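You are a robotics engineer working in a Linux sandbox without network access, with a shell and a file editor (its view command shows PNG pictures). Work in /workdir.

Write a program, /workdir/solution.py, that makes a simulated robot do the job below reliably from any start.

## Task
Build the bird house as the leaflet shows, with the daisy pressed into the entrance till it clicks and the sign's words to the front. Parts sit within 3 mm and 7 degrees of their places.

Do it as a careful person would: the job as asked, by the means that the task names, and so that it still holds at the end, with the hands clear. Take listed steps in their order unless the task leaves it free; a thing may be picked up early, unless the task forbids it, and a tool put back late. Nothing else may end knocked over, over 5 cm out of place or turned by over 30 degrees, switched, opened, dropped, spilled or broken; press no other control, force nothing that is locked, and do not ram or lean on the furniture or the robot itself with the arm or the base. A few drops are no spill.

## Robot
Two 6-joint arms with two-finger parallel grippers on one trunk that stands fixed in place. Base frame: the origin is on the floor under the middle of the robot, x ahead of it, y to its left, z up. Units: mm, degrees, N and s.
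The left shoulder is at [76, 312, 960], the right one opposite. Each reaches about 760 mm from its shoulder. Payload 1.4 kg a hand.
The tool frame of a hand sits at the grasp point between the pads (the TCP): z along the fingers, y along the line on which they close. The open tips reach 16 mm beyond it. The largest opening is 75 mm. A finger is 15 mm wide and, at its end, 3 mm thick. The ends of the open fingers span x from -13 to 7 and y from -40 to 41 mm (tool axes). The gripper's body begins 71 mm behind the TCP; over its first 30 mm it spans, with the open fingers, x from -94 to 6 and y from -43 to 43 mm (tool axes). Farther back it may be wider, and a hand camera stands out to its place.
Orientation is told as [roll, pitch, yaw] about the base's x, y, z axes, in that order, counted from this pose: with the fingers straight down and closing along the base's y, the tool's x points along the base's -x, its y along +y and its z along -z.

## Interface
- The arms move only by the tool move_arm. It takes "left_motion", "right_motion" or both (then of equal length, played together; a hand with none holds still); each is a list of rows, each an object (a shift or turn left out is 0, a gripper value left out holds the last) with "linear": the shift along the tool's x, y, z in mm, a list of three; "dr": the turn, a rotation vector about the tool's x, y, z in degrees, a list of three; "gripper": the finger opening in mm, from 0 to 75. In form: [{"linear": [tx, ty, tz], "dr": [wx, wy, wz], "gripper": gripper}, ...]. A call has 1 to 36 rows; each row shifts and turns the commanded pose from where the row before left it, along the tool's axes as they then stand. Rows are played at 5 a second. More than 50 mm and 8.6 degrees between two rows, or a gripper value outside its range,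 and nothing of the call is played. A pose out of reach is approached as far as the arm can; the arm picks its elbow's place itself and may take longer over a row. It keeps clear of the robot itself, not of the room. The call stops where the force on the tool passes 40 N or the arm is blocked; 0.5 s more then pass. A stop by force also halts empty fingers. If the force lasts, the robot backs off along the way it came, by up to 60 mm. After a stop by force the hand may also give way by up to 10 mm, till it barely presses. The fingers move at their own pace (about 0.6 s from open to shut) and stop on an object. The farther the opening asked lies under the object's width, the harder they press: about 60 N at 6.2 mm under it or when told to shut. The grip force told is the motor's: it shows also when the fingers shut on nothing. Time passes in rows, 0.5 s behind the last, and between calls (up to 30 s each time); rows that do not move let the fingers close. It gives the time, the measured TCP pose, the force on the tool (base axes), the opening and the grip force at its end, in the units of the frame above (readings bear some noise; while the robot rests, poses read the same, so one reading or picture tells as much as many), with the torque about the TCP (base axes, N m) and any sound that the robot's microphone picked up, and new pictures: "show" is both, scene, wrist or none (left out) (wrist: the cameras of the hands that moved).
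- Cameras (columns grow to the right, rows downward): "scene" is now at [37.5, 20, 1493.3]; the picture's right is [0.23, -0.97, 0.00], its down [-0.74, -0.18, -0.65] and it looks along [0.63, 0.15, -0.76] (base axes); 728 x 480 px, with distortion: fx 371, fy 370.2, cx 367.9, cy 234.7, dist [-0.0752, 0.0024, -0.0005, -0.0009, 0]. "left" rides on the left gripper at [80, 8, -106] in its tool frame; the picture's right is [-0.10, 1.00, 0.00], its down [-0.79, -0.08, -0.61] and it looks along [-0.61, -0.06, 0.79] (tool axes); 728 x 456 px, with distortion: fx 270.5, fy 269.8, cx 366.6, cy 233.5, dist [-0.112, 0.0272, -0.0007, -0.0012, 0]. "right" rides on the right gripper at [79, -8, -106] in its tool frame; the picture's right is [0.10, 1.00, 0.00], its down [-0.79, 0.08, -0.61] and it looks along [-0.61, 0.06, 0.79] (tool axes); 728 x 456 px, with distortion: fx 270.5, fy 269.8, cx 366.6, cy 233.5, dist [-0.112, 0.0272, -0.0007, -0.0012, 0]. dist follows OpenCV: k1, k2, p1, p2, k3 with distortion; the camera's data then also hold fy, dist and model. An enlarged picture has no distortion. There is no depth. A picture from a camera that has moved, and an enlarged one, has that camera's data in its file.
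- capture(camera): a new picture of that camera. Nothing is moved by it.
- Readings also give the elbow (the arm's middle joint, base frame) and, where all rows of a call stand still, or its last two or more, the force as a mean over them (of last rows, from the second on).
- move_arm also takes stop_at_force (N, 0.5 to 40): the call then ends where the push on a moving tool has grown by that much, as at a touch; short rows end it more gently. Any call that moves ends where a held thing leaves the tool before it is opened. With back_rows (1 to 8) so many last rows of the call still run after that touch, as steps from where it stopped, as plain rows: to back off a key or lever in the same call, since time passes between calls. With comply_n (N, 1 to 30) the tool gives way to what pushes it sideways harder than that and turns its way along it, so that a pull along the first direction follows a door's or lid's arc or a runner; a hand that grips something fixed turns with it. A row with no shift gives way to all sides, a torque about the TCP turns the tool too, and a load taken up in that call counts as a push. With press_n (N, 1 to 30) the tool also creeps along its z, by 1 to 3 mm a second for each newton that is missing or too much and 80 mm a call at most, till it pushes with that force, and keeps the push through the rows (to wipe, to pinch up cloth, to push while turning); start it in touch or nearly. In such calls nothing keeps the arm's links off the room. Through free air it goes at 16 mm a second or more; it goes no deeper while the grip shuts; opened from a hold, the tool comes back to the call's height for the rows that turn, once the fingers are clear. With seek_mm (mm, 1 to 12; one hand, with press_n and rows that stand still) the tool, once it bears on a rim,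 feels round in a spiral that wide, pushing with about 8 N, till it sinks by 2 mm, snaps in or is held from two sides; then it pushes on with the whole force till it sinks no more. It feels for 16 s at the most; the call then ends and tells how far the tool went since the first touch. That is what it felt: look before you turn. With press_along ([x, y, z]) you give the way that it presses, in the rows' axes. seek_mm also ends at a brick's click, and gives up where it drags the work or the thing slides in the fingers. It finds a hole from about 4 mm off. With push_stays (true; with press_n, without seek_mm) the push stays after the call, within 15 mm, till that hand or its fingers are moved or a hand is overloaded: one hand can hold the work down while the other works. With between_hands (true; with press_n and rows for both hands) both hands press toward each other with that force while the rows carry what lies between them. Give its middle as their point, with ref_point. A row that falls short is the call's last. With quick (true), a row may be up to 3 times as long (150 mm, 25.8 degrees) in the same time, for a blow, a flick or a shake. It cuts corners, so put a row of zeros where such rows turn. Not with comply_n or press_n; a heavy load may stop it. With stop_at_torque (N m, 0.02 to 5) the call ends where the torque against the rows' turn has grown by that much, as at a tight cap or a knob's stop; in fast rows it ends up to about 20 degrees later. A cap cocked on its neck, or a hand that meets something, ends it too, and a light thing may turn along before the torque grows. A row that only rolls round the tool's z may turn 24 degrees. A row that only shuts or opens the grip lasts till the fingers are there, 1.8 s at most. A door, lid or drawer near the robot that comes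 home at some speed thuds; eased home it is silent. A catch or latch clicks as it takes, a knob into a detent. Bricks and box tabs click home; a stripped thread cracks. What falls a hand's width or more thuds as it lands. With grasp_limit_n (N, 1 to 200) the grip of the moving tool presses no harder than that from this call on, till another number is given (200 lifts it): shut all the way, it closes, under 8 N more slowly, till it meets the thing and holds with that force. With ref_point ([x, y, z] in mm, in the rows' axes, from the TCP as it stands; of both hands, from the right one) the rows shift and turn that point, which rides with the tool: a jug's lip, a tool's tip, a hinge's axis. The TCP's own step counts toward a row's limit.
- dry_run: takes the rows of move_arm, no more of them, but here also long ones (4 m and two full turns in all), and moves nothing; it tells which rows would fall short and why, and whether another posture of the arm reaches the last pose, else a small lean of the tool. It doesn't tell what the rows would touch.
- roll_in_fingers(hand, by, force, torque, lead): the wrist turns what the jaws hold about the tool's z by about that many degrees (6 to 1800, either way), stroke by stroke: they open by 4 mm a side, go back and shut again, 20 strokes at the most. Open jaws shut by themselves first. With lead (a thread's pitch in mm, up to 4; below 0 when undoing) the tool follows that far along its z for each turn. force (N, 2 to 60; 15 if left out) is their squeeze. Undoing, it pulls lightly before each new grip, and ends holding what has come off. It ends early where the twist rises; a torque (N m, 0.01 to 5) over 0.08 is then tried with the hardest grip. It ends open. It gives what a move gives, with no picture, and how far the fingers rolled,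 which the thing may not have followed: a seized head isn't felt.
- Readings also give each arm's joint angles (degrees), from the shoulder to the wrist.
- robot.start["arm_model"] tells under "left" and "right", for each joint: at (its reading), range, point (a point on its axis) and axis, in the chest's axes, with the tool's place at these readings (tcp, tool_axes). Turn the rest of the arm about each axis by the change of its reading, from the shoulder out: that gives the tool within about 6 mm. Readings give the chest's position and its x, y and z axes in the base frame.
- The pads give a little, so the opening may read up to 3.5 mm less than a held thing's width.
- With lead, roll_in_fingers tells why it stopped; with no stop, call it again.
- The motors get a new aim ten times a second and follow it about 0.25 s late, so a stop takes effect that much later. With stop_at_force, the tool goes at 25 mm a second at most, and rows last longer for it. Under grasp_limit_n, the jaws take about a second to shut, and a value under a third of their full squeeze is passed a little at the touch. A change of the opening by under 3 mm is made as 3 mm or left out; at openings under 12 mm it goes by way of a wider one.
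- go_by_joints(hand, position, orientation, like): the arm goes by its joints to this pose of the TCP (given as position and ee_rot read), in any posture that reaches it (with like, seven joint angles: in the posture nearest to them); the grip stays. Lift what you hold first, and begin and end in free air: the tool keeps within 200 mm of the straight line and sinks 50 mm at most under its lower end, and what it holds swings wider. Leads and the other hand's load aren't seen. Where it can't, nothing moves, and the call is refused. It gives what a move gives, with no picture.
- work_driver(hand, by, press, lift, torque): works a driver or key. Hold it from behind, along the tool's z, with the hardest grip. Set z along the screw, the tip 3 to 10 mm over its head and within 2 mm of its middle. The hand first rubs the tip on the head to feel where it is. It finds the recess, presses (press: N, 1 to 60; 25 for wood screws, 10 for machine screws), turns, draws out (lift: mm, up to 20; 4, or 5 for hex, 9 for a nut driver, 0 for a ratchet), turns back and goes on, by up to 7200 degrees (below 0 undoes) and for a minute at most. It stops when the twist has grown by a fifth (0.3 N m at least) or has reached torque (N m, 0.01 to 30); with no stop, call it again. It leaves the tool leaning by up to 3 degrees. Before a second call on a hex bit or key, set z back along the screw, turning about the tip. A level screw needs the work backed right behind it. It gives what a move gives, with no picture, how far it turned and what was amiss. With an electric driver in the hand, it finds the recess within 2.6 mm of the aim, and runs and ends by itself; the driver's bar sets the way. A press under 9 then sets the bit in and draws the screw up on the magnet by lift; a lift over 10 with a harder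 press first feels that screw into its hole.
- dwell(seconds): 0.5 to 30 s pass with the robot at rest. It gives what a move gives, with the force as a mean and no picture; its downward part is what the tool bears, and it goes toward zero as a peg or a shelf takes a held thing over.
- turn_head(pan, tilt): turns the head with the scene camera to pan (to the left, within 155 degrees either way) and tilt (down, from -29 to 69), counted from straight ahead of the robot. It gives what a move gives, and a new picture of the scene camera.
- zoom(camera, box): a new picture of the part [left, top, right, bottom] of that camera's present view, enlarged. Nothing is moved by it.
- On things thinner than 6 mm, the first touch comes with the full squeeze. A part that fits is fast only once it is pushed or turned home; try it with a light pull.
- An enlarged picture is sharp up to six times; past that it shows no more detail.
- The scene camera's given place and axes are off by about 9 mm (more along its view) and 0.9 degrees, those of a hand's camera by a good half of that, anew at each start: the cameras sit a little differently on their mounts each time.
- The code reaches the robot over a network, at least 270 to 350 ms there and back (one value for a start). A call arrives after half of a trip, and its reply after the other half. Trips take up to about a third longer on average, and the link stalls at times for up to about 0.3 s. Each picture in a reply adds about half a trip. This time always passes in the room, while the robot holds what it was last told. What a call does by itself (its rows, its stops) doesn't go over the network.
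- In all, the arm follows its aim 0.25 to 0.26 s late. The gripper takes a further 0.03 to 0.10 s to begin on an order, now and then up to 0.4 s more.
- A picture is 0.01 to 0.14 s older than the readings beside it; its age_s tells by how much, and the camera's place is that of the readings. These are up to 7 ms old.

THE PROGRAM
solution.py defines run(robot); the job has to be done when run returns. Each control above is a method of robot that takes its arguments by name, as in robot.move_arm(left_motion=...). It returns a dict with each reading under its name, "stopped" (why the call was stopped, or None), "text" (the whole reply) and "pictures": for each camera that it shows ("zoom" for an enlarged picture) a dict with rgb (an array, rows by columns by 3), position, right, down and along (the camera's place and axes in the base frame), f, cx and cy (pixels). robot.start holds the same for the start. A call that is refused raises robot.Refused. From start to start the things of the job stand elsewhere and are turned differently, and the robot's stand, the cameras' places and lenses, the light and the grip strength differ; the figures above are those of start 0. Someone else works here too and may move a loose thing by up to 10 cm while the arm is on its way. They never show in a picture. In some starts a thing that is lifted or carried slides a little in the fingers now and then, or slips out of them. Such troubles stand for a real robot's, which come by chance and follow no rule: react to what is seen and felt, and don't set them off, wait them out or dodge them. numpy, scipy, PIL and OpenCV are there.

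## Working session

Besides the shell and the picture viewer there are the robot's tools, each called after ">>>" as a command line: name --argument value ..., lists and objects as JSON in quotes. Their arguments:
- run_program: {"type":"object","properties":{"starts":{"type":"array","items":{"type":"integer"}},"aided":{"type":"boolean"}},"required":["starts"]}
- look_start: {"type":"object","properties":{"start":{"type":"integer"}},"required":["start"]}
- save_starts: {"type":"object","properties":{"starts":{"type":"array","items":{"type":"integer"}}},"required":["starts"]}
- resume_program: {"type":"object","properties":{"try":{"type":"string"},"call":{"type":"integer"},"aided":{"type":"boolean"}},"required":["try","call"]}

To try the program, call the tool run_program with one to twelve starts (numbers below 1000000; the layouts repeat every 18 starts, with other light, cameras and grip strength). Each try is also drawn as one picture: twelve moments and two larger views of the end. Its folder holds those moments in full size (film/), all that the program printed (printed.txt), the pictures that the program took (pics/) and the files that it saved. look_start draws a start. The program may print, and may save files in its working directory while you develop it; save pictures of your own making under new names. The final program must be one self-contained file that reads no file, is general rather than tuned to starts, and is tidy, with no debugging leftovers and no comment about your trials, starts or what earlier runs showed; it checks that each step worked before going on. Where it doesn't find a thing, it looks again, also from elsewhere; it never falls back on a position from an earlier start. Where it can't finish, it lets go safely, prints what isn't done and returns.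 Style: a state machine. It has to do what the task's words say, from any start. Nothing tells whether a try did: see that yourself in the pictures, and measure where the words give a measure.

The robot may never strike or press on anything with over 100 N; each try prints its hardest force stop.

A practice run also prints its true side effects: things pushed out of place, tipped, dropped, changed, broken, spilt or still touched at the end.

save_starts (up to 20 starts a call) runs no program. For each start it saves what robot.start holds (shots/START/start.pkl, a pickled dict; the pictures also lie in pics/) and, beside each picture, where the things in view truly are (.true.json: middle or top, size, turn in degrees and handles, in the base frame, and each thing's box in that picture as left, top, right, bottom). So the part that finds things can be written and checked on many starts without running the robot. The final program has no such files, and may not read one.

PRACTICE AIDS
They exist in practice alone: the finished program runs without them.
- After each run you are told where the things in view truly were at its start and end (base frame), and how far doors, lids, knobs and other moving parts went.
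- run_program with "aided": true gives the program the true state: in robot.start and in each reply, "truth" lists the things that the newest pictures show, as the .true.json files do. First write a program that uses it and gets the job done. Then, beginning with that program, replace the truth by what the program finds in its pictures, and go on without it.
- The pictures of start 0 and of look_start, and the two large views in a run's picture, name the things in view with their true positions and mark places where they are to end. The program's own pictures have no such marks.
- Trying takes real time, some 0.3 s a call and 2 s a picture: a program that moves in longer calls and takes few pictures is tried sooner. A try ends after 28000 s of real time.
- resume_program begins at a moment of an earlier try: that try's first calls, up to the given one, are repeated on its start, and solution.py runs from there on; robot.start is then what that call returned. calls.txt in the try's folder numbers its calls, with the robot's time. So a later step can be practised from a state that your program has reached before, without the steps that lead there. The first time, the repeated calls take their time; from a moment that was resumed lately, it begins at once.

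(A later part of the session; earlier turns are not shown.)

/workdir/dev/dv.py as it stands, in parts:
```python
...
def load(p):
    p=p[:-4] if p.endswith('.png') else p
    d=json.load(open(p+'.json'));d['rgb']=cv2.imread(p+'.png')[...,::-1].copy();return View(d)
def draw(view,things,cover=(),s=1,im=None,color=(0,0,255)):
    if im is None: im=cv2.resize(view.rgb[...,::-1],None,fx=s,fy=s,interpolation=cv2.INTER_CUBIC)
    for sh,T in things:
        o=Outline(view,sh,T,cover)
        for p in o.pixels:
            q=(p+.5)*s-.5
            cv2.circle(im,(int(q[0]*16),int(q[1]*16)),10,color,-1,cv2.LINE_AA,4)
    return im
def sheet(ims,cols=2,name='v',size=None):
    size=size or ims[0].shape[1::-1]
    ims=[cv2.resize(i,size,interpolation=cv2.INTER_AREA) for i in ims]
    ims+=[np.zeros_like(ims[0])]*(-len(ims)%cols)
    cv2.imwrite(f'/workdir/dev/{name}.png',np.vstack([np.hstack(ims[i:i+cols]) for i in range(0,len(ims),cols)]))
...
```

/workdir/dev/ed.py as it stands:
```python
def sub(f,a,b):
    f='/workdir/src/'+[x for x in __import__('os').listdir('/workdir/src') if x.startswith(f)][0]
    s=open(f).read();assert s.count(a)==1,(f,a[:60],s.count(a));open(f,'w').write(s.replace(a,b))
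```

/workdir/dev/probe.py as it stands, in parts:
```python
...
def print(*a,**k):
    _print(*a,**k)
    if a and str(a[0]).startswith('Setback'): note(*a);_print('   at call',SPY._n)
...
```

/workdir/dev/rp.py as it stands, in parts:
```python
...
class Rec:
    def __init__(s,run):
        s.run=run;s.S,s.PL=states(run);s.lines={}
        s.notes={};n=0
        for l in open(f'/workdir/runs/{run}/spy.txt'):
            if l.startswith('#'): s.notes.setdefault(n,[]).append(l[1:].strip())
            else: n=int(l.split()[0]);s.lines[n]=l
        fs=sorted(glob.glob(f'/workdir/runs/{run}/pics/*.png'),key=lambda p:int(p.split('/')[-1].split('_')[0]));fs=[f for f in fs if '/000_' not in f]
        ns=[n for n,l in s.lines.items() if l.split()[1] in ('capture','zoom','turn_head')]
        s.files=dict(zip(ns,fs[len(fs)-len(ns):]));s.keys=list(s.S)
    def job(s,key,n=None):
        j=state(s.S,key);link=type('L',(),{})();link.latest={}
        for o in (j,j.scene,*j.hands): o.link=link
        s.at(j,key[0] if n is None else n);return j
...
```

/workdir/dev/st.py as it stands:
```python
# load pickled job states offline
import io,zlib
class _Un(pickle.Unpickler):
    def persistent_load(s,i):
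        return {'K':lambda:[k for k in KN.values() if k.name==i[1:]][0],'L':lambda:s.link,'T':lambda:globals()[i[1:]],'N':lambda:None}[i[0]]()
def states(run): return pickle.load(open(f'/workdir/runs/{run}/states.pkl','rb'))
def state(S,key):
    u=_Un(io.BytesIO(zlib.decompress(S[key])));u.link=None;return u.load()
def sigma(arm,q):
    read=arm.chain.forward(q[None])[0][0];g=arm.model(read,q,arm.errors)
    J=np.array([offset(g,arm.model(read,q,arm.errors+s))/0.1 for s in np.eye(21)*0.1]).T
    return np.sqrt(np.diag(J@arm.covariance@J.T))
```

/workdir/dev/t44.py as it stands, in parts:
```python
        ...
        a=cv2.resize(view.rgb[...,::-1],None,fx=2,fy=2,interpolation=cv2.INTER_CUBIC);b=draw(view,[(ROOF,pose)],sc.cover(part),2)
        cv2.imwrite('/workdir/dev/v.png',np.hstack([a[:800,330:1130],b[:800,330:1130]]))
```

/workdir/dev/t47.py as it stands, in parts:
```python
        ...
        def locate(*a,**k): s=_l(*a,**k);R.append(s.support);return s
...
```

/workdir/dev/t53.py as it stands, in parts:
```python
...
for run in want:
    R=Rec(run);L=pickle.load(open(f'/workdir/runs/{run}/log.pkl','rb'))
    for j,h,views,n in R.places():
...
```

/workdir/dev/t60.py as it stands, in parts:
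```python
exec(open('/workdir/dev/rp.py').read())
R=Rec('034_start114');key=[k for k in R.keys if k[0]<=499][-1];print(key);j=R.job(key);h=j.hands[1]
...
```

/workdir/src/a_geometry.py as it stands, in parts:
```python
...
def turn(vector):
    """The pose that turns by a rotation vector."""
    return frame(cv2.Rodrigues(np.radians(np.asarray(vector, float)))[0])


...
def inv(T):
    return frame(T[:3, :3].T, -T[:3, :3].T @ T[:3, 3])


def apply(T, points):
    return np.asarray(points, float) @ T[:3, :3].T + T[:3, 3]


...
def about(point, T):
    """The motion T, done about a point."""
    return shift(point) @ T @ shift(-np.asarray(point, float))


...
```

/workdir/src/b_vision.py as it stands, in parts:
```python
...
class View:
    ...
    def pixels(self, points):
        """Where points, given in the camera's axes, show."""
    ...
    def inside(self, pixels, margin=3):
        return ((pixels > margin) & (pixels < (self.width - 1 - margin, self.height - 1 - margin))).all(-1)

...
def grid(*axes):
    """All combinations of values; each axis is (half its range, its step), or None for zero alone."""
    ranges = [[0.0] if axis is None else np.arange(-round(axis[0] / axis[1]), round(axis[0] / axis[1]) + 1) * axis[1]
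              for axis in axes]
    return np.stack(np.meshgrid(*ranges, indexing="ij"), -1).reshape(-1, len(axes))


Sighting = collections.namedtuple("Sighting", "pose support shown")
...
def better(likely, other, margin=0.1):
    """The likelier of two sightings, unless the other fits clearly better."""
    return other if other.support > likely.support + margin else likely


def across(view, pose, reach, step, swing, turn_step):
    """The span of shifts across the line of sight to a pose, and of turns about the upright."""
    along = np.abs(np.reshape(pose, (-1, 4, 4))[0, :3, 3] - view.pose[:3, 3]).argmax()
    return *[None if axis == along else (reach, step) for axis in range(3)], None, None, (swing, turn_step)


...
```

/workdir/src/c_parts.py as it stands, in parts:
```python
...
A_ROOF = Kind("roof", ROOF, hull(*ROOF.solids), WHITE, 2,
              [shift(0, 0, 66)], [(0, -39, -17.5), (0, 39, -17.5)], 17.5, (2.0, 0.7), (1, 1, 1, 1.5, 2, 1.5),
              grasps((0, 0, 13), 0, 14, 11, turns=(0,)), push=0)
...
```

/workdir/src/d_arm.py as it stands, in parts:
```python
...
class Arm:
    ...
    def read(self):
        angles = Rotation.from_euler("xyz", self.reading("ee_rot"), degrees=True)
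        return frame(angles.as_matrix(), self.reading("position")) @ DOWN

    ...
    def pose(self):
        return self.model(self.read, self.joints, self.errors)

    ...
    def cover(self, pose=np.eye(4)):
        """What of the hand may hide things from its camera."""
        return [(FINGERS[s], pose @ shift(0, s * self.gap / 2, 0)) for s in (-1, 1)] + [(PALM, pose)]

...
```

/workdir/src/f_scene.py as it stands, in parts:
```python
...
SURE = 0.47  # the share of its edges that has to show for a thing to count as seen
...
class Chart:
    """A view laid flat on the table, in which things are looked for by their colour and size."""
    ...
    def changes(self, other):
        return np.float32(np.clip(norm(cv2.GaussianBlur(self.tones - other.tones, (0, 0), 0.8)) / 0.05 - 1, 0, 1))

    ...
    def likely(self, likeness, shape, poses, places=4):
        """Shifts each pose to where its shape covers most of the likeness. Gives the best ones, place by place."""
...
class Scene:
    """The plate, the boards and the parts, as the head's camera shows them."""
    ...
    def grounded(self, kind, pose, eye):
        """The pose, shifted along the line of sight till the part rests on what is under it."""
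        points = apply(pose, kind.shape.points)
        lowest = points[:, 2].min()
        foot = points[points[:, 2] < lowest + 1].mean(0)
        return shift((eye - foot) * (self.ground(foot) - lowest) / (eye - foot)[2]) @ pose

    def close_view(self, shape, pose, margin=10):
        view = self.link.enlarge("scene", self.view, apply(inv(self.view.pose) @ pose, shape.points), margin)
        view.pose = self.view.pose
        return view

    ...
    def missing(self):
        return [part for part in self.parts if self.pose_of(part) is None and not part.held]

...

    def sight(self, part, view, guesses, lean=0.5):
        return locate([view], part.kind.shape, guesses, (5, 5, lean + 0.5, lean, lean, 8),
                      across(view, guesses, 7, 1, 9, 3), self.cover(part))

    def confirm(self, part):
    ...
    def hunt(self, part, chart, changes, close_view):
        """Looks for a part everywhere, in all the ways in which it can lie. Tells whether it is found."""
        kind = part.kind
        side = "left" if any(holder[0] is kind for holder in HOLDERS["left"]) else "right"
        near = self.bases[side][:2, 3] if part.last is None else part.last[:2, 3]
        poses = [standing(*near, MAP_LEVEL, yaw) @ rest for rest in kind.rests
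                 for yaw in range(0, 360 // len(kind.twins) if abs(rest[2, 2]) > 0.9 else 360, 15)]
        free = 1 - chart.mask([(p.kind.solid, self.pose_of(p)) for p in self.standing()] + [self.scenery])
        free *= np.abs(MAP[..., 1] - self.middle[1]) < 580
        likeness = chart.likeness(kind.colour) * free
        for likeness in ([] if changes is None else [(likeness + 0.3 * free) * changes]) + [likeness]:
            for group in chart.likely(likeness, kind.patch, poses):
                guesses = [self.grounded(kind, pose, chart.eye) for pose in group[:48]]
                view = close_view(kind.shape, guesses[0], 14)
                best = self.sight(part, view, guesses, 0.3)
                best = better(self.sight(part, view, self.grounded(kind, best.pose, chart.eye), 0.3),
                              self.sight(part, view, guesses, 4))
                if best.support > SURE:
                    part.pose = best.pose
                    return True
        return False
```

```bash
cd /workdir; cat dev/ed.py; cat > /tmp/e1.py <<'E'
exec(open('/workdir/dev/ed.py').read())
sub('f_scene','''        likeness = chart.likeness(kind.colour) * free
        for likeness in ([] if changes is None else [(likeness + 0.3 * free) * changes]) + [likeness]:
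            for group in chart.likely(likeness, kind.patch, poses):
                guesses = [self.grounded(kind, pose, chart.eye) for pose in group[:48]]
                view = close_view(kind.shape, guesses[0], 14)
                best = self.sight(part, view, guesses, 0.3)
                best = better(self.sight(part, view, self.grounded(kind, best.pose, chart.eye), 0.3),
                              self.sight(part, view, guesses, 4))
                if best.support > SURE:
                    part.pose = best.pose
                    return True
        return False
''','''        likeness, best = chart.likeness(kind.colour) * free, Sighting(None, SURE, 0)
        for likeness in ([] if changes is None else [(likeness + 0.3 * free) * changes]) + [likeness]:
            for group in chart.likely(likeness, kind.patch, poses):
                if best.support < 0.6:
                    guesses = [self.grounded(kind, pose, chart.eye) for pose in group[:48]]
                    best = better(best, self.sight_fallen(part, close_view(kind.shape, guesses[0], 14), guesses), 0)
        part.pose = best.pose
        return best.pose is not None

    def sight_fallen(self, part, view, guesses):
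        """Fits a part that rests flat, or else propped up on something."""
        kind, eye = part.kind, view.pose[:3, 3]
        seen = self.sight(part, view, guesses, 0.3)
        seen = better(self.sight(part, view, self.grounded(kind, seen.pose, eye), 0.3),
                      self.sight(part, view, guesses, 4))
        if 0.3 < seen.support < 0.75:
            leans = [about(apply(seen.pose, kind.shape.middle), turn(lean)) for lean in grid((20, 10), (20, 10), None)]
            seen = better(seen, self.sight(part, view, [self.grounded(kind, lean @ seen.pose, eye) for lean in leans], 4))
        return seen
''')
E
python /tmp/e1.py; cat > dev/t61.py <<'E'
exec(open('/workdir/dev/rp.py').read())
# re-sight fallen parts in the recorded zoom pictures of the hunts
import time
ims=[]
for run in sys.argv[1:]:
    R=Rec(run);L=pickle.load(open(f'/workdir/runs/{run}/log.pkl','rb'))
    drops=[n for n,v in R.notes.items() if any('slipped' in x for x in v)]
    for d in drops:
        key=[k for k in R.keys if k[0]>=d and k[1]=='survey'][0];end=R.keys[R.keys.index(key)+1][0]
        j=R.job(key);sc=j.scene;part=sc.missing()[0]
        calls=sorted({e[0] for e in L if key[0]<e[0]<=end and e[1]==part.kind.name})
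        for n in calls:
            es=[e for e in L if e[0]==n and e[1]==part.kind.name]
            if len(es)!=3: continue
            v=load(R.files[n]);v.pose=es[0][2][0][1];t=time.time()
            s=sc.sight_fallen(part,v,[es[0][3],es[2][3]])
            print(run,n,part.kind.name,'old',[round(e[5],2) for e in es],'new',round(s.support,2),round(s.shown),apply(s.pose,part.kind.shape.middle).round(),s.pose[2,:3].round(2),round(time.time()-t,1))
            if s.support>0.45: ims.append(draw(v,[(part.kind.shape,s.pose)]))
sheet(ims,'/workdir/dev/v.png',3)
E
sed -n 1,40p dev/dv.py
```

```text
def sub(f,a,b):
    f='/workdir/src/'+[x for x in __import__('os').listdir('/workdir/src') if x.startswith(f)][0]
    s=open(f).read();assert s.count(a)==1,(f,a[:60],s.count(a));open(f,'w').write(s.replace(a,b))
import sys,glob,json,pickle,time
for f in sorted(glob.glob('/workdir/src/*.py')):
    exec(compile(open(f).read(),f,'exec'))
np.set_printoptions(precision=2,suppress=True,linewidth=170)
def load(p):
    p=p[:-4] if p.endswith('.png') else p
    d=json.load(open(p+'.json'));d['rgb']=cv2.imread(p+'.png')[...,::-1].copy();return View(d)
def draw(view,things,cover=(),s=1,im=None,color=(0,0,255)):
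    if im is None: im=cv2.resize(view.rgb[...,::-1],None,fx=s,fy=s,interpolation=cv2.INTER_CUBIC)
    for sh,T in things:
        o=Outline(view,sh,T,cover)
        for p in o.pixels:
            q=(p+.5)*s-.5
            cv2.circle(im,(int(q[0]*16),int(q[1]*16)),10,color,-1,cv2.LINE_AA,4)
    return im
def sheet(ims,cols=2,name='v',size=None):
    size=size or ims[0].shape[1::-1]
    ims=[cv2.resize(i,size,interpolation=cv2.INTER_AREA) for i in ims]
    ims+=[np.zeros_like(ims[0])]*(-len(ims)%cols)
    cv2.imwrite(f'/workdir/dev/{name}.png',np.vstack([np.hstack(ims[i:i+cols]) for i in range(0,len(ims),cols)]))
def start(i): return pickle.load(open(f'/workdir/shots/{i}/start.pkl','rb'))
def truth(i):
    out={}
    for cam in ('scene','left','right'):
        for th in json.load(open(f'/workdir/shots/{i}/pics/000_{cam}.true.json'))['things']:
            if th['centre'] not in [t['centre'] for t in out.get(th['name'],[])]: out.setdefault(th['name'],[]).append(th)
    return out
def asview(d):
    v=View.__new__(View);v.__dict__.update(d);return v
```

```bash
cd /workdir; sed -i "s#sheet(ims,'/workdir/dev/v.png',3)#sheet(ims,3,size=(520,343))#" dev/t61.py; python dev/t61.py 035_start{0,2,5,9,10,13,16,17}
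```

```text
035_start0 166 post old [np.float64(0.85), np.float64(0.81), np.float64(0.9)] new 0.81 140 [402. 329. 766.] [0. 1. 0.] 0.3
035_start2 258 post old [np.float64(0.48), np.float64(0.48), np.float64(0.41)] new 0.52 107 [491. 383. 766.] [-0.  1.  0.] 0.8
035_start2 259 post old [np.float64(0.94), np.float64(0.82), np.float64(0.89)] new 0.95 49 [436.  21. 809.] [0. 0. 1.] 0.2
035_start5 129 post old [np.float64(0.11), np.float64(0.1), np.float64(0.13)] new 0.1 123 [351. 357. 812.] [-0.  0.  1.] 0.3
035_start5 130 post old [np.float64(0.18), np.float64(0.16), np.float64(0.18)] new 0.16 128 [369. 347. 766.] [ 0.  1. -0.] 0.3
035_start5 131 post old [np.float64(0.1), np.float64(0.08), np.float64(0.13)] new 0.08 92 [406. 400. 766.] [-0.  1.  0.] 0.3
035_start5 132 post old [np.float64(0.13), np.float64(0.12), np.float64(0.14)] new 0.12 152 [315. 325. 812.] [0. 0. 1.] 0.3
035_start5 133 post old [np.float64(0.14), np.float64(0.15), np.float64(0.17)] new 0.15 149 [ 623. -365.  760.] [0. 1. 0.] 0.2
035_start5 134 post old [np.float64(0.14), np.float64(0.11), np.float64(0.16)] new 0.11 149 [ 369. -422.  760.] [-0.  1. -0.] 0.2
035_start5 135 post old [np.float64(0.24), np.float64(0.23), np.float64(0.23)] new 0.23 126 [ 204. -436.  760.] [0. 1. 0.] 0.2
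035_start5 136 post old [np.float64(0.14), np.float64(0.13), np.float64(0.12)] new 0.13 155 [ 368. -380.  806.] [-0.  0.  1.] 0.2
035_start9 142 post old [np.float64(0.31), np.float64(0.33), np.float64(0.31)] new 0.33 134 [397. 169. 812.] [-0.  0.  1.] 0.8
035_start9 143 post old [np.float64(0.41), np.float64(0.41), np.float64(0.42)] new 0.41 99 [432. 187. 766.] [-0.  1.  0.] 0.8
035_start9 144 post old [np.float64(0.44), np.float64(0.44), np.float64(0.46)] new 0.45 76 [476. 209. 766.] [-0.  1.  0.] 0.6
035_start9 145 post old [np.float64(0.34), np.float64(0.35), np.float64(0.36)] new 0.49 116 [438. 190. 810.] [0.37 0.   0.93] 0.8
035_start9 146 post old [np.float64(0.31), np.float64(0.31), np.float64(0.32)] new 0.31 126 [ 211. -540.  760.] [ 0.  1. -0.] 0.8
035_start9 147 post old [np.float64(0.34), np.float64(0.33), np.float64(0.33)] new 0.31 117 [ 182. -491.  806.] [-0. -0.  1.] 0.7
035_start9 148 post old [np.float64(0.28), np.float64(0.28), np.float64(0.27)] new 0.26 125 [ 187. -529.  805.] [-0. -0.  1.] 0.2
035_start9 149 post old [np.float64(0.27), np.float64(0.27), np.float64(0.28)] new 0.27 131 [ 210. -538.  760.] [-0.  1.  0.] 0.2
035_start10 199 post old [np.float64(0.81), np.float64(0.79), np.float64(0.82)] new 0.79 105 [481. 345. 766.] [-0.  1. -0.] 0.3
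035_start10 200 post old [np.float64(0.88), np.float64(0.91), np.float64(0.82)] new 0.89 88 [408.  79. 809.] [-0.  0.  1.] 0.3
035_start13 75 post old [np.float64(0.42), np.float64(0.43), np.float64(0.71)] new 0.71 125 [250. 139. 766.] [ 0.07  1.   -0.03] 0.9
035_start16 76 post old [np.float64(0.79), np.float64(0.79), np.float64(0.82)] new 0.79 122 [319.  16. 760.] [-0.  1. -0.] 0.2
035_start16 443 entrance gable old [np.float64(0.92), np.float64(0.92), np.float64(0.96)] new 0.91 168 [555. 206. 758.] [-0. -1.  0.] 0.2
035_start17 204 post old [np.float64(0.68), np.float64(0.67), np.float64(0.67)] new 0.67 126 [209. 351. 760.] [-0.  1. -0.] 0.9
035_start17 205 post old [np.float64(0.88), np.float64(0.94), np.float64(0.84)] new 0.92 81 [398.  81. 809.] [-0.  0.  1.] 0.2
035_start17 331 side wall old [np.float64(0.4), np.float64(0.41), np.float64(0.39)] new 0.97 63 [373. 243. 775.] [0.02 0.95 0.32] 0.5
035_start17 332 side wall old [np.float64(0.38), np.float64(0.35), np.float64(0.36)] new 0.35 61 [336. 232. 758.] [ 0.  1. -0.] 0.4
035_start17 333 side wall old [np.float64(0.2), np.float64(0.23), np.float64(0.21)] new 0.23 55 [427. 241. 758.] [-0.  1.  0.] 0.2
035_start17 334 side wall old [np.float64(0.16), np.float64(0.18), np.float64(0.18)] new 0.16 52 [395. 289. 758.] [-0.  1.  0.] 0.2
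035_start17 335 side wall old [np.float64(0.36), np.float64(0.36), np.float64(0.39)] new 0.97 63 [374. 243. 775.] [-0.02  0.95 -0.32] 0.5
035_start17 336 side wall old [np.float64(0.31), np.float64(0.34), np.float64(0.34)] new 0.33 61 [337. 232. 758.] [0. 1. 0.] 0.4
035_start17 337 side wall old [np.float64(0.22), np.float64(0.23), np.float64(0.23)] new 0.23 55 [430. 240. 758.] [-0.  1.  0.] 0.2
035_start17 338 side wall old [np.float64(0.18), np.float64(0.21), np.float64(0.17)] new 0.15 59 [379. 301. 758.] [-0.  1.  0.] 0.2
```

View /workdir/dev/v.png

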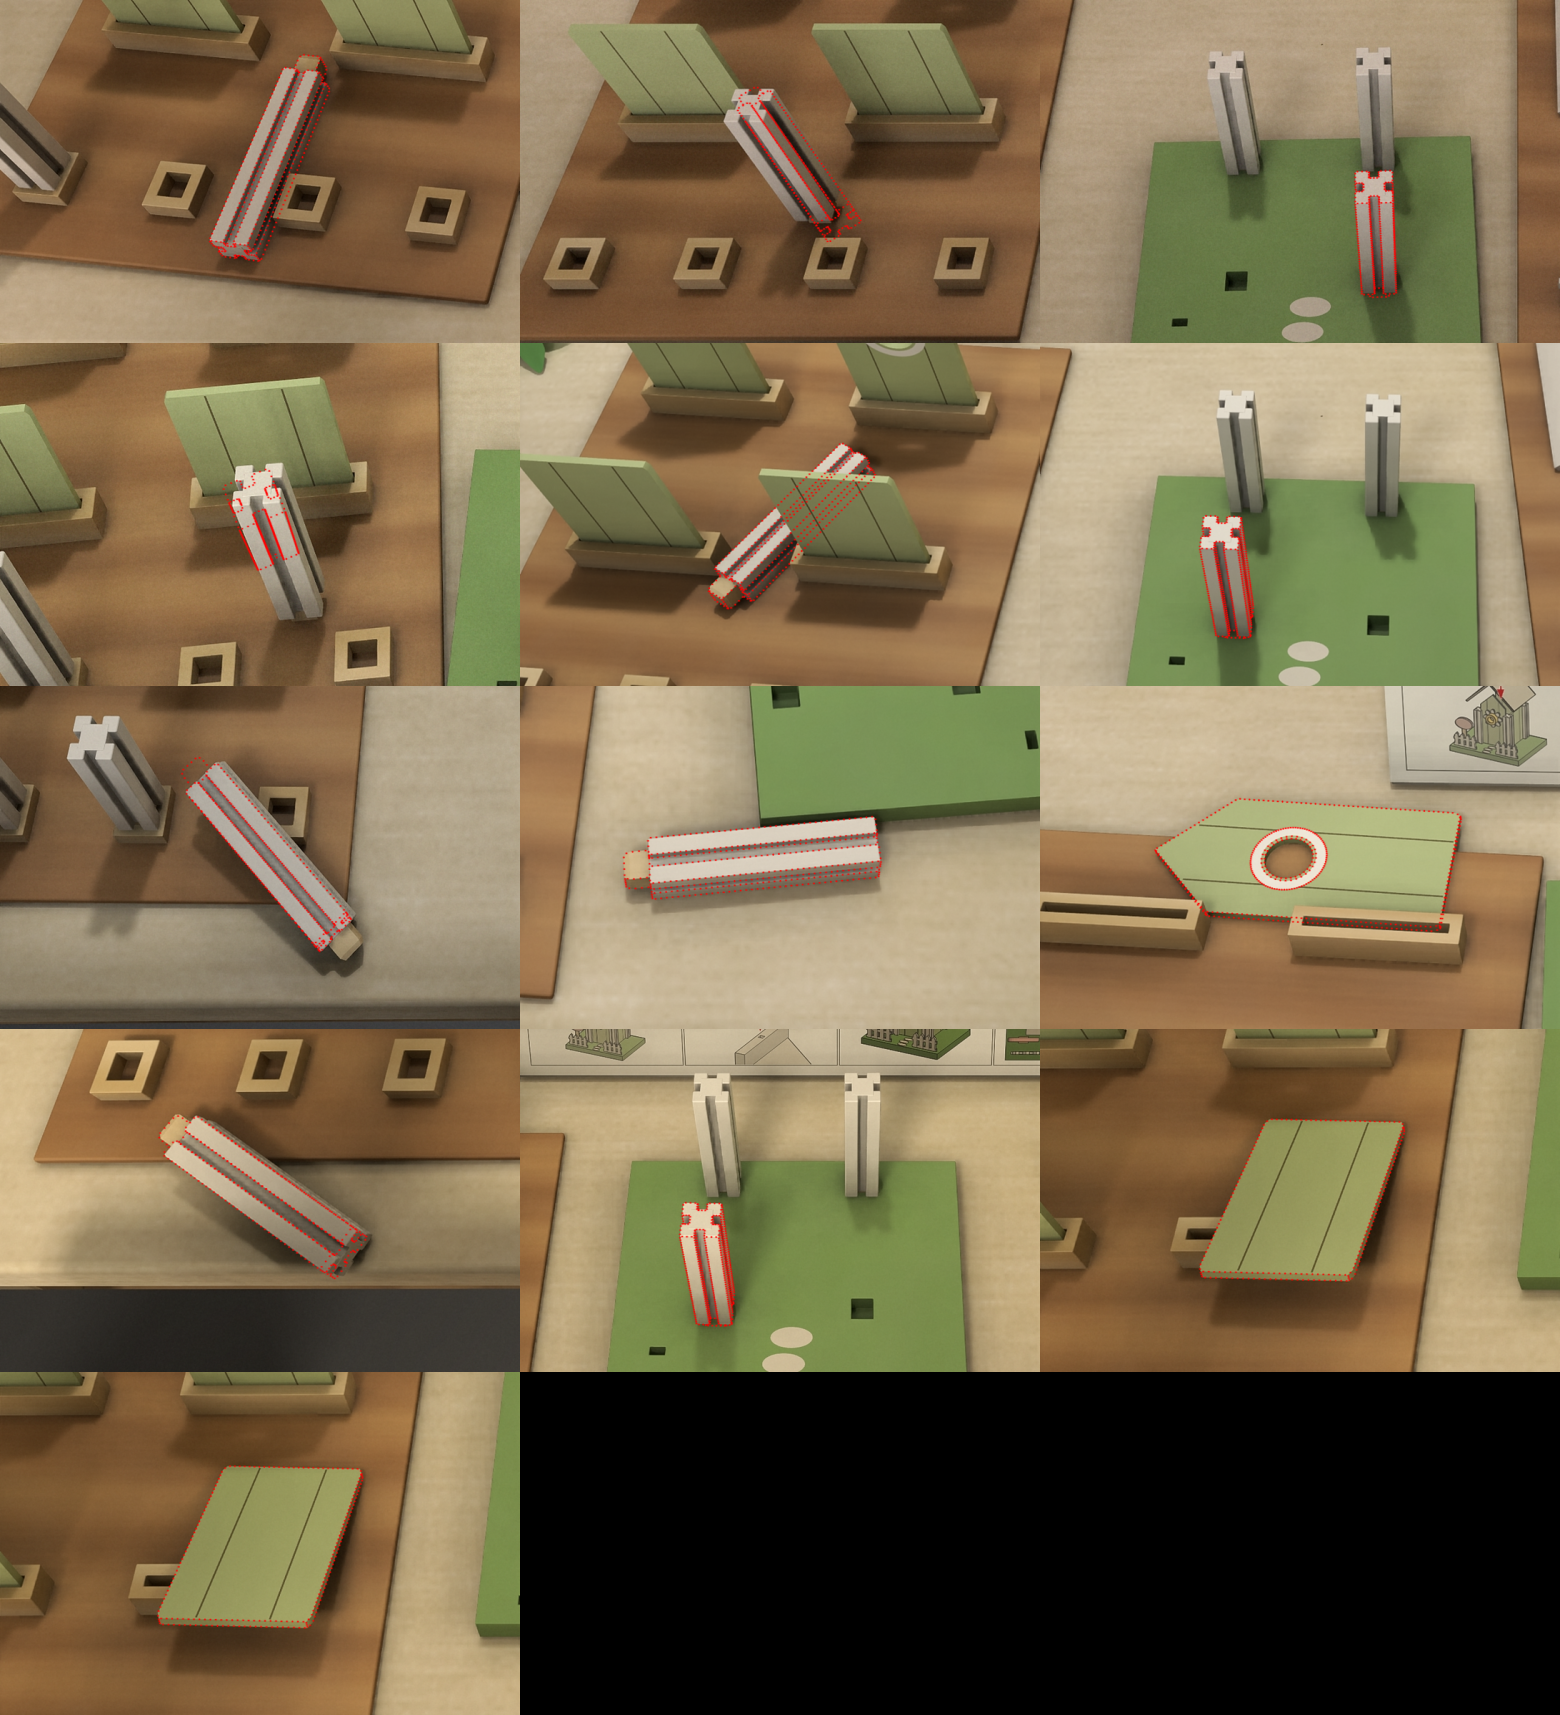

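```bash
cd /workdir; cat > /tmp/e2.py <<'E'
exec(open('/workdir/dev/ed.py').read())
sub('f_scene','''        if 0.3 < seen.support < 0.75:
            leans = [about(apply(seen.pose, kind.shape.middle), turn(lean)) for lean in grid((20, 10), (20, 10), None)]
            seen = better(seen, self.sight(part, view, [self.grounded(kind, lean @ seen.pose, eye) for lean in leans], 4))
        return seen
''','''        if 0.25 < seen.support < 0.8:
            seen = better(seen, self.sight(part, view, guesses, 2, 2.5))
            middle = apply(seen.pose, kind.shape.middle)
            leans = [about(middle, turn(lean) @ turn(Z * yaw)) for lean in grid((20, 10), (20, 10), None)
                     for yaw in (0, 180)]
            guesses = [self.grounded(kind, lean @ seen.pose, eye) for lean in leans]
            seen = better(seen, self.sight(part, view, guesses, 4), 0.06)
        return seen
''')
sub('f_scene','''    def sight(self, part, view, guesses, lean=0.5):
        return locate([view], part.kind.shape, guesses, (5, 5, lean + 0.5, lean, lean, 8),
                      across(view, guesses, 7, 1, 9, 3), self.cover(part))
''','''    def sight(self, part, view, guesses, lean=0.5, doubt=1.0):
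        return locate([view], part.kind.shape, guesses, (5 * doubt, 5 * doubt, lean + 0.5, lean, lean, 8),
                      across(view, guesses, 7 * doubt, 1, 9, 3), self.cover(part))
''')
E
python /tmp/e2.py; cat > dev/t62.py <<'E'
exec(open('/workdir/dev/rp.py').read())
# replay the hunts after a drop
import time
ims=[]
for run in sys.argv[1:]:
    R=Rec(run);L=pickle.load(open(f'/workdir/runs/{run}/log.pkl','rb'))
    drops=[n for n,v in R.notes.items() if any('slipped' in x for x in v)]
    heads=[n for n,l in R.lines.items() if l.split()[1]=='turn_head']
    for d in drops:
        key=[k for k in R.keys if k[0]>=d and k[1]=='survey'][0];nk=R.keys[R.keys.index(key)+1];end=nk[0]
        j=R.job(key);sc=j.scene;part=sc.missing()[0];sc.bases=state(R.S,nk).scene.bases
        now=[n for n in heads if n>key[0]][0];prev=[n for n in heads if n<now][-1]
        pose=[e for e in L if e[0]==now+1][0][2][0][1]
        vs=[load(R.files[n]) for n in (prev,now)]
        for v in vs: v.pose=pose
        sc.view=vs[1];chart=Chart(vs[1]);changes=chart.changes(Chart(vs[0]))
        zs=[load(R.files[n]) for n in range(now+1,end+1) if n in R.files]
        for v in zs: v.pose=pose
        used=[]
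        def cv(shape,p,m):
            pts=apply(inv(pose)@p,shape.points)
            ok=[(v.inside(v.pixels(pts)).mean()>0.9,v.focal[0]) for v in zs]
            k=max(range(len(zs)),key=lambda k:ok[k]);v=zs[k] if ok[k][0] else vs[1];used.append(v);return v
        t=time.time();_sf=Scene.sight_fallen;res=[]
        def sf(s,*a): r=_sf(s,*a);res.append(r);return r
        Scene.sight_fallen=sf;f=sc.hunt(part,chart,changes,cv);Scene.sight_fallen=_sf
        print(run,part.kind.name,[round(float(r.support),2) for r in res],f and (apply(part.pose,part.kind.shape.middle).round(),part.pose[2,:3].round(2)),round(time.time()-t,1))
        if f:
            v=used[[r.pose is part.pose for r in res].index(True)];ims.append(draw(v,[(part.kind.shape,part.pose)]))
            sc2=j.scene;j.fruitless=0
            for p in sc.parts:
                if p.kind is part.kind and p is not part and p.step is None: p.kind=A_ROOF if 0 else p.kind
sheet(ims,3,size=(520,343))
E
python dev/t62.py 035_start{0,2,5,9,10,13,16,17} 034_start117
```

```text
035_start0 post [0.82] (array([402., 329., 766.]), array([0.  , 1.  , 0.01])) 2.4
035_start2 post [0.51, 0.87] (array([459., 361., 811.]), array([0.  , 0.01, 1.  ])) 6.6
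035_start5 post [0.09, 0.14, 0.09, 0.1, 0.15, 0.11, 0.23, 0.13] False 8.3
035_start9 post [0.38, 0.52, 0.57, 0.88] (array([424., 179., 810.]), array([0., 0., 1.])) 12.6
035_start10 post [0.79] (array([481., 345., 766.]), array([-0.,  1., -0.])) 3.9
035_start13 post [0.75] (array([247., 138., 774.]), array([ 0.06,  0.96, -0.28])) 5.8
035_start16 post [0.79] (array([319.,  16., 760.]), array([-0.,  1., -0.])) 5.4
035_start16 entrance gable [0.92] (array([555., 206., 758.]), array([-0., -1.,  0.])) 2.0
035_start17 post [0.67] (array([209., 351., 760.]), array([-0.,  1., -0.])) 6.2
035_start17 side wall [0.55, 0.16, 0.23, 0.13, 0.52, 0.41, 0.23, 0.21] (array([386., 233., 758.]), array([ 0.01,  1.  , -0.01])) 9.6
034_start117 roof [0.34, 0.18, 0.88] (array([ 512., -229.,  802.]), array([-0.,  0.,  1.])) 5.4
```

View /workdir/dev/v.png

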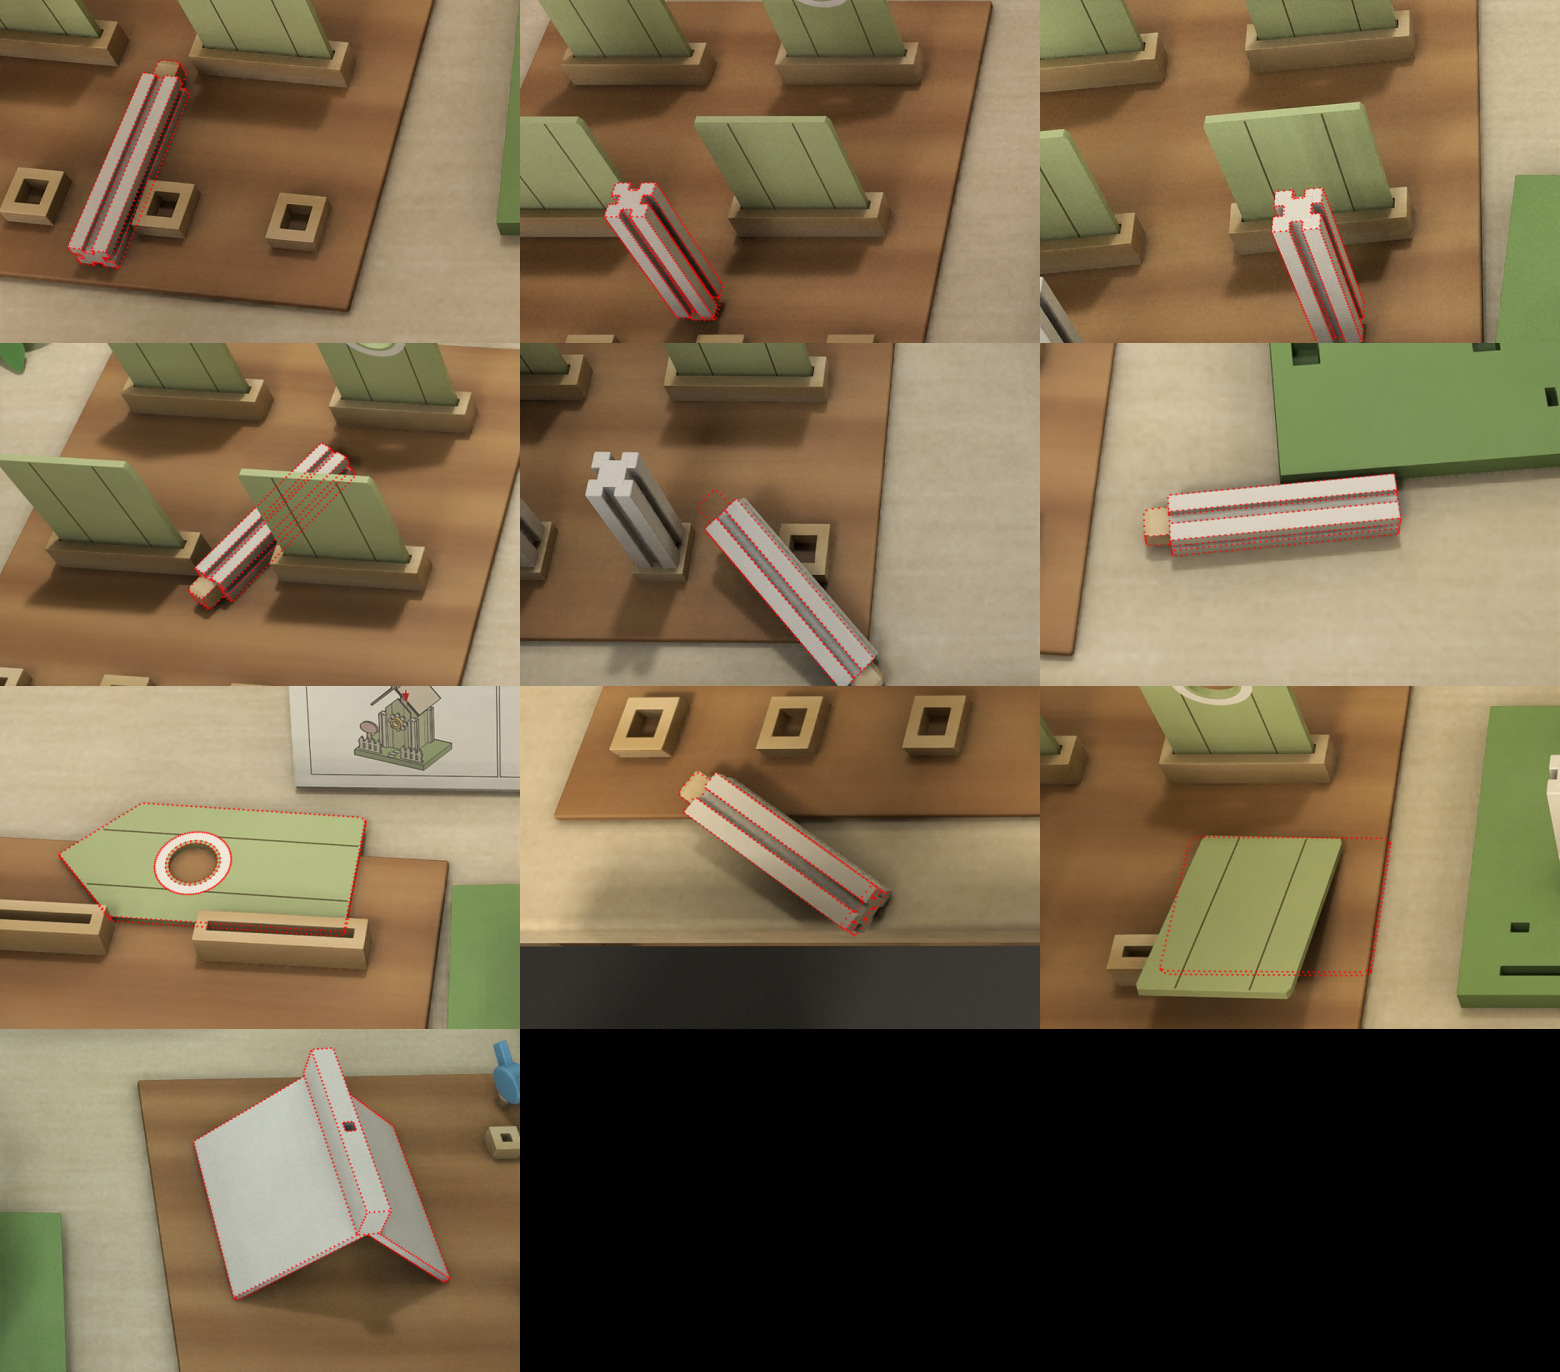

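```bash
cd /workdir; cat > /tmp/e3.py <<'E'
exec(open('/workdir/dev/ed.py').read())
s=open('/workdir/src/f_scene.py').read();a=s.index('    def sight_fallen')
s=s[:a]+'''    def sight_fallen(self, part, view, guesses):
        """Fits a part that rests flat; one that has been lost may also lie propped up on something."""
        kind, eye = part.kind, view.pose[:3, 3]
        flat = self.grounded(kind, self.sight(part, view, guesses, 0.3).pose, eye)
        seen = better(self.sight(part, view, flat, 0.3), self.sight(part, view, guesses, 4))
        if 0.25 < seen.support < (0.55 if part.last is None else 0.8):
            seen = better(seen, self.sight(part, view, guesses, 2, 2.5))
            for pose, yaw in ((flat, 0), (seen.pose, 0), (seen.pose, 180)):
                leans = [about(apply(pose, kind.patch.middle), turn(lean) @ turn(Z * yaw)) @ pose
                         for lean in grid((20, 10), (20, 10), None)]
                guesses = [self.grounded(kind, lean, eye) for lean in leans]
                seen = better(seen, self.sight(part, view, guesses, 4, 1.8), 0.03)
        return seen
'''
open('/workdir/src/f_scene.py','w').write(s)
E
python /tmp/e3.py; python dev/t62.py 035_start{0,2,5,9,10,13,16,17} 034_start117
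```

```text
035_start0 post [0.82] (array([402., 329., 766.]), array([0.  , 1.  , 0.01])) 2.5
035_start2 post [0.51, 0.87] (array([459., 361., 811.]), array([0.  , 0.01, 1.  ])) 8.6
035_start5 post [0.09, 0.14, 0.09, 0.1, 0.15, 0.11, 0.23, 0.13] False 8.0
035_start9 post [0.4, 0.51, 0.61] (array([459., 201., 779.]), array([-0.03,  0.97, -0.23])) 14.5
035_start10 post [0.79] (array([481., 345., 766.]), array([-0.,  1., -0.])) 5.6
035_start13 post [0.82] (array([240., 130., 770.]), array([-0.08,  0.97,  0.25])) 7.6
035_start16 post [0.83] (array([320.,  16., 758.]), array([-0.,  1.,  0.])) 7.8
035_start16 entrance gable [0.92] (array([555., 206., 758.]), array([-0., -1.,  0.])) 2.1
035_start17 post [0.67] (array([209., 351., 760.]), array([-0.,  1., -0.])) 9.2
035_start17 side wall [0.96] (array([374., 243., 775.]), array([-0.02,  0.95, -0.32])) 4.0
034_start117 roof [0.34, 0.18, 0.88] (array([ 512., -229.,  802.]), array([-0.,  0.,  1.])) 7.3
```

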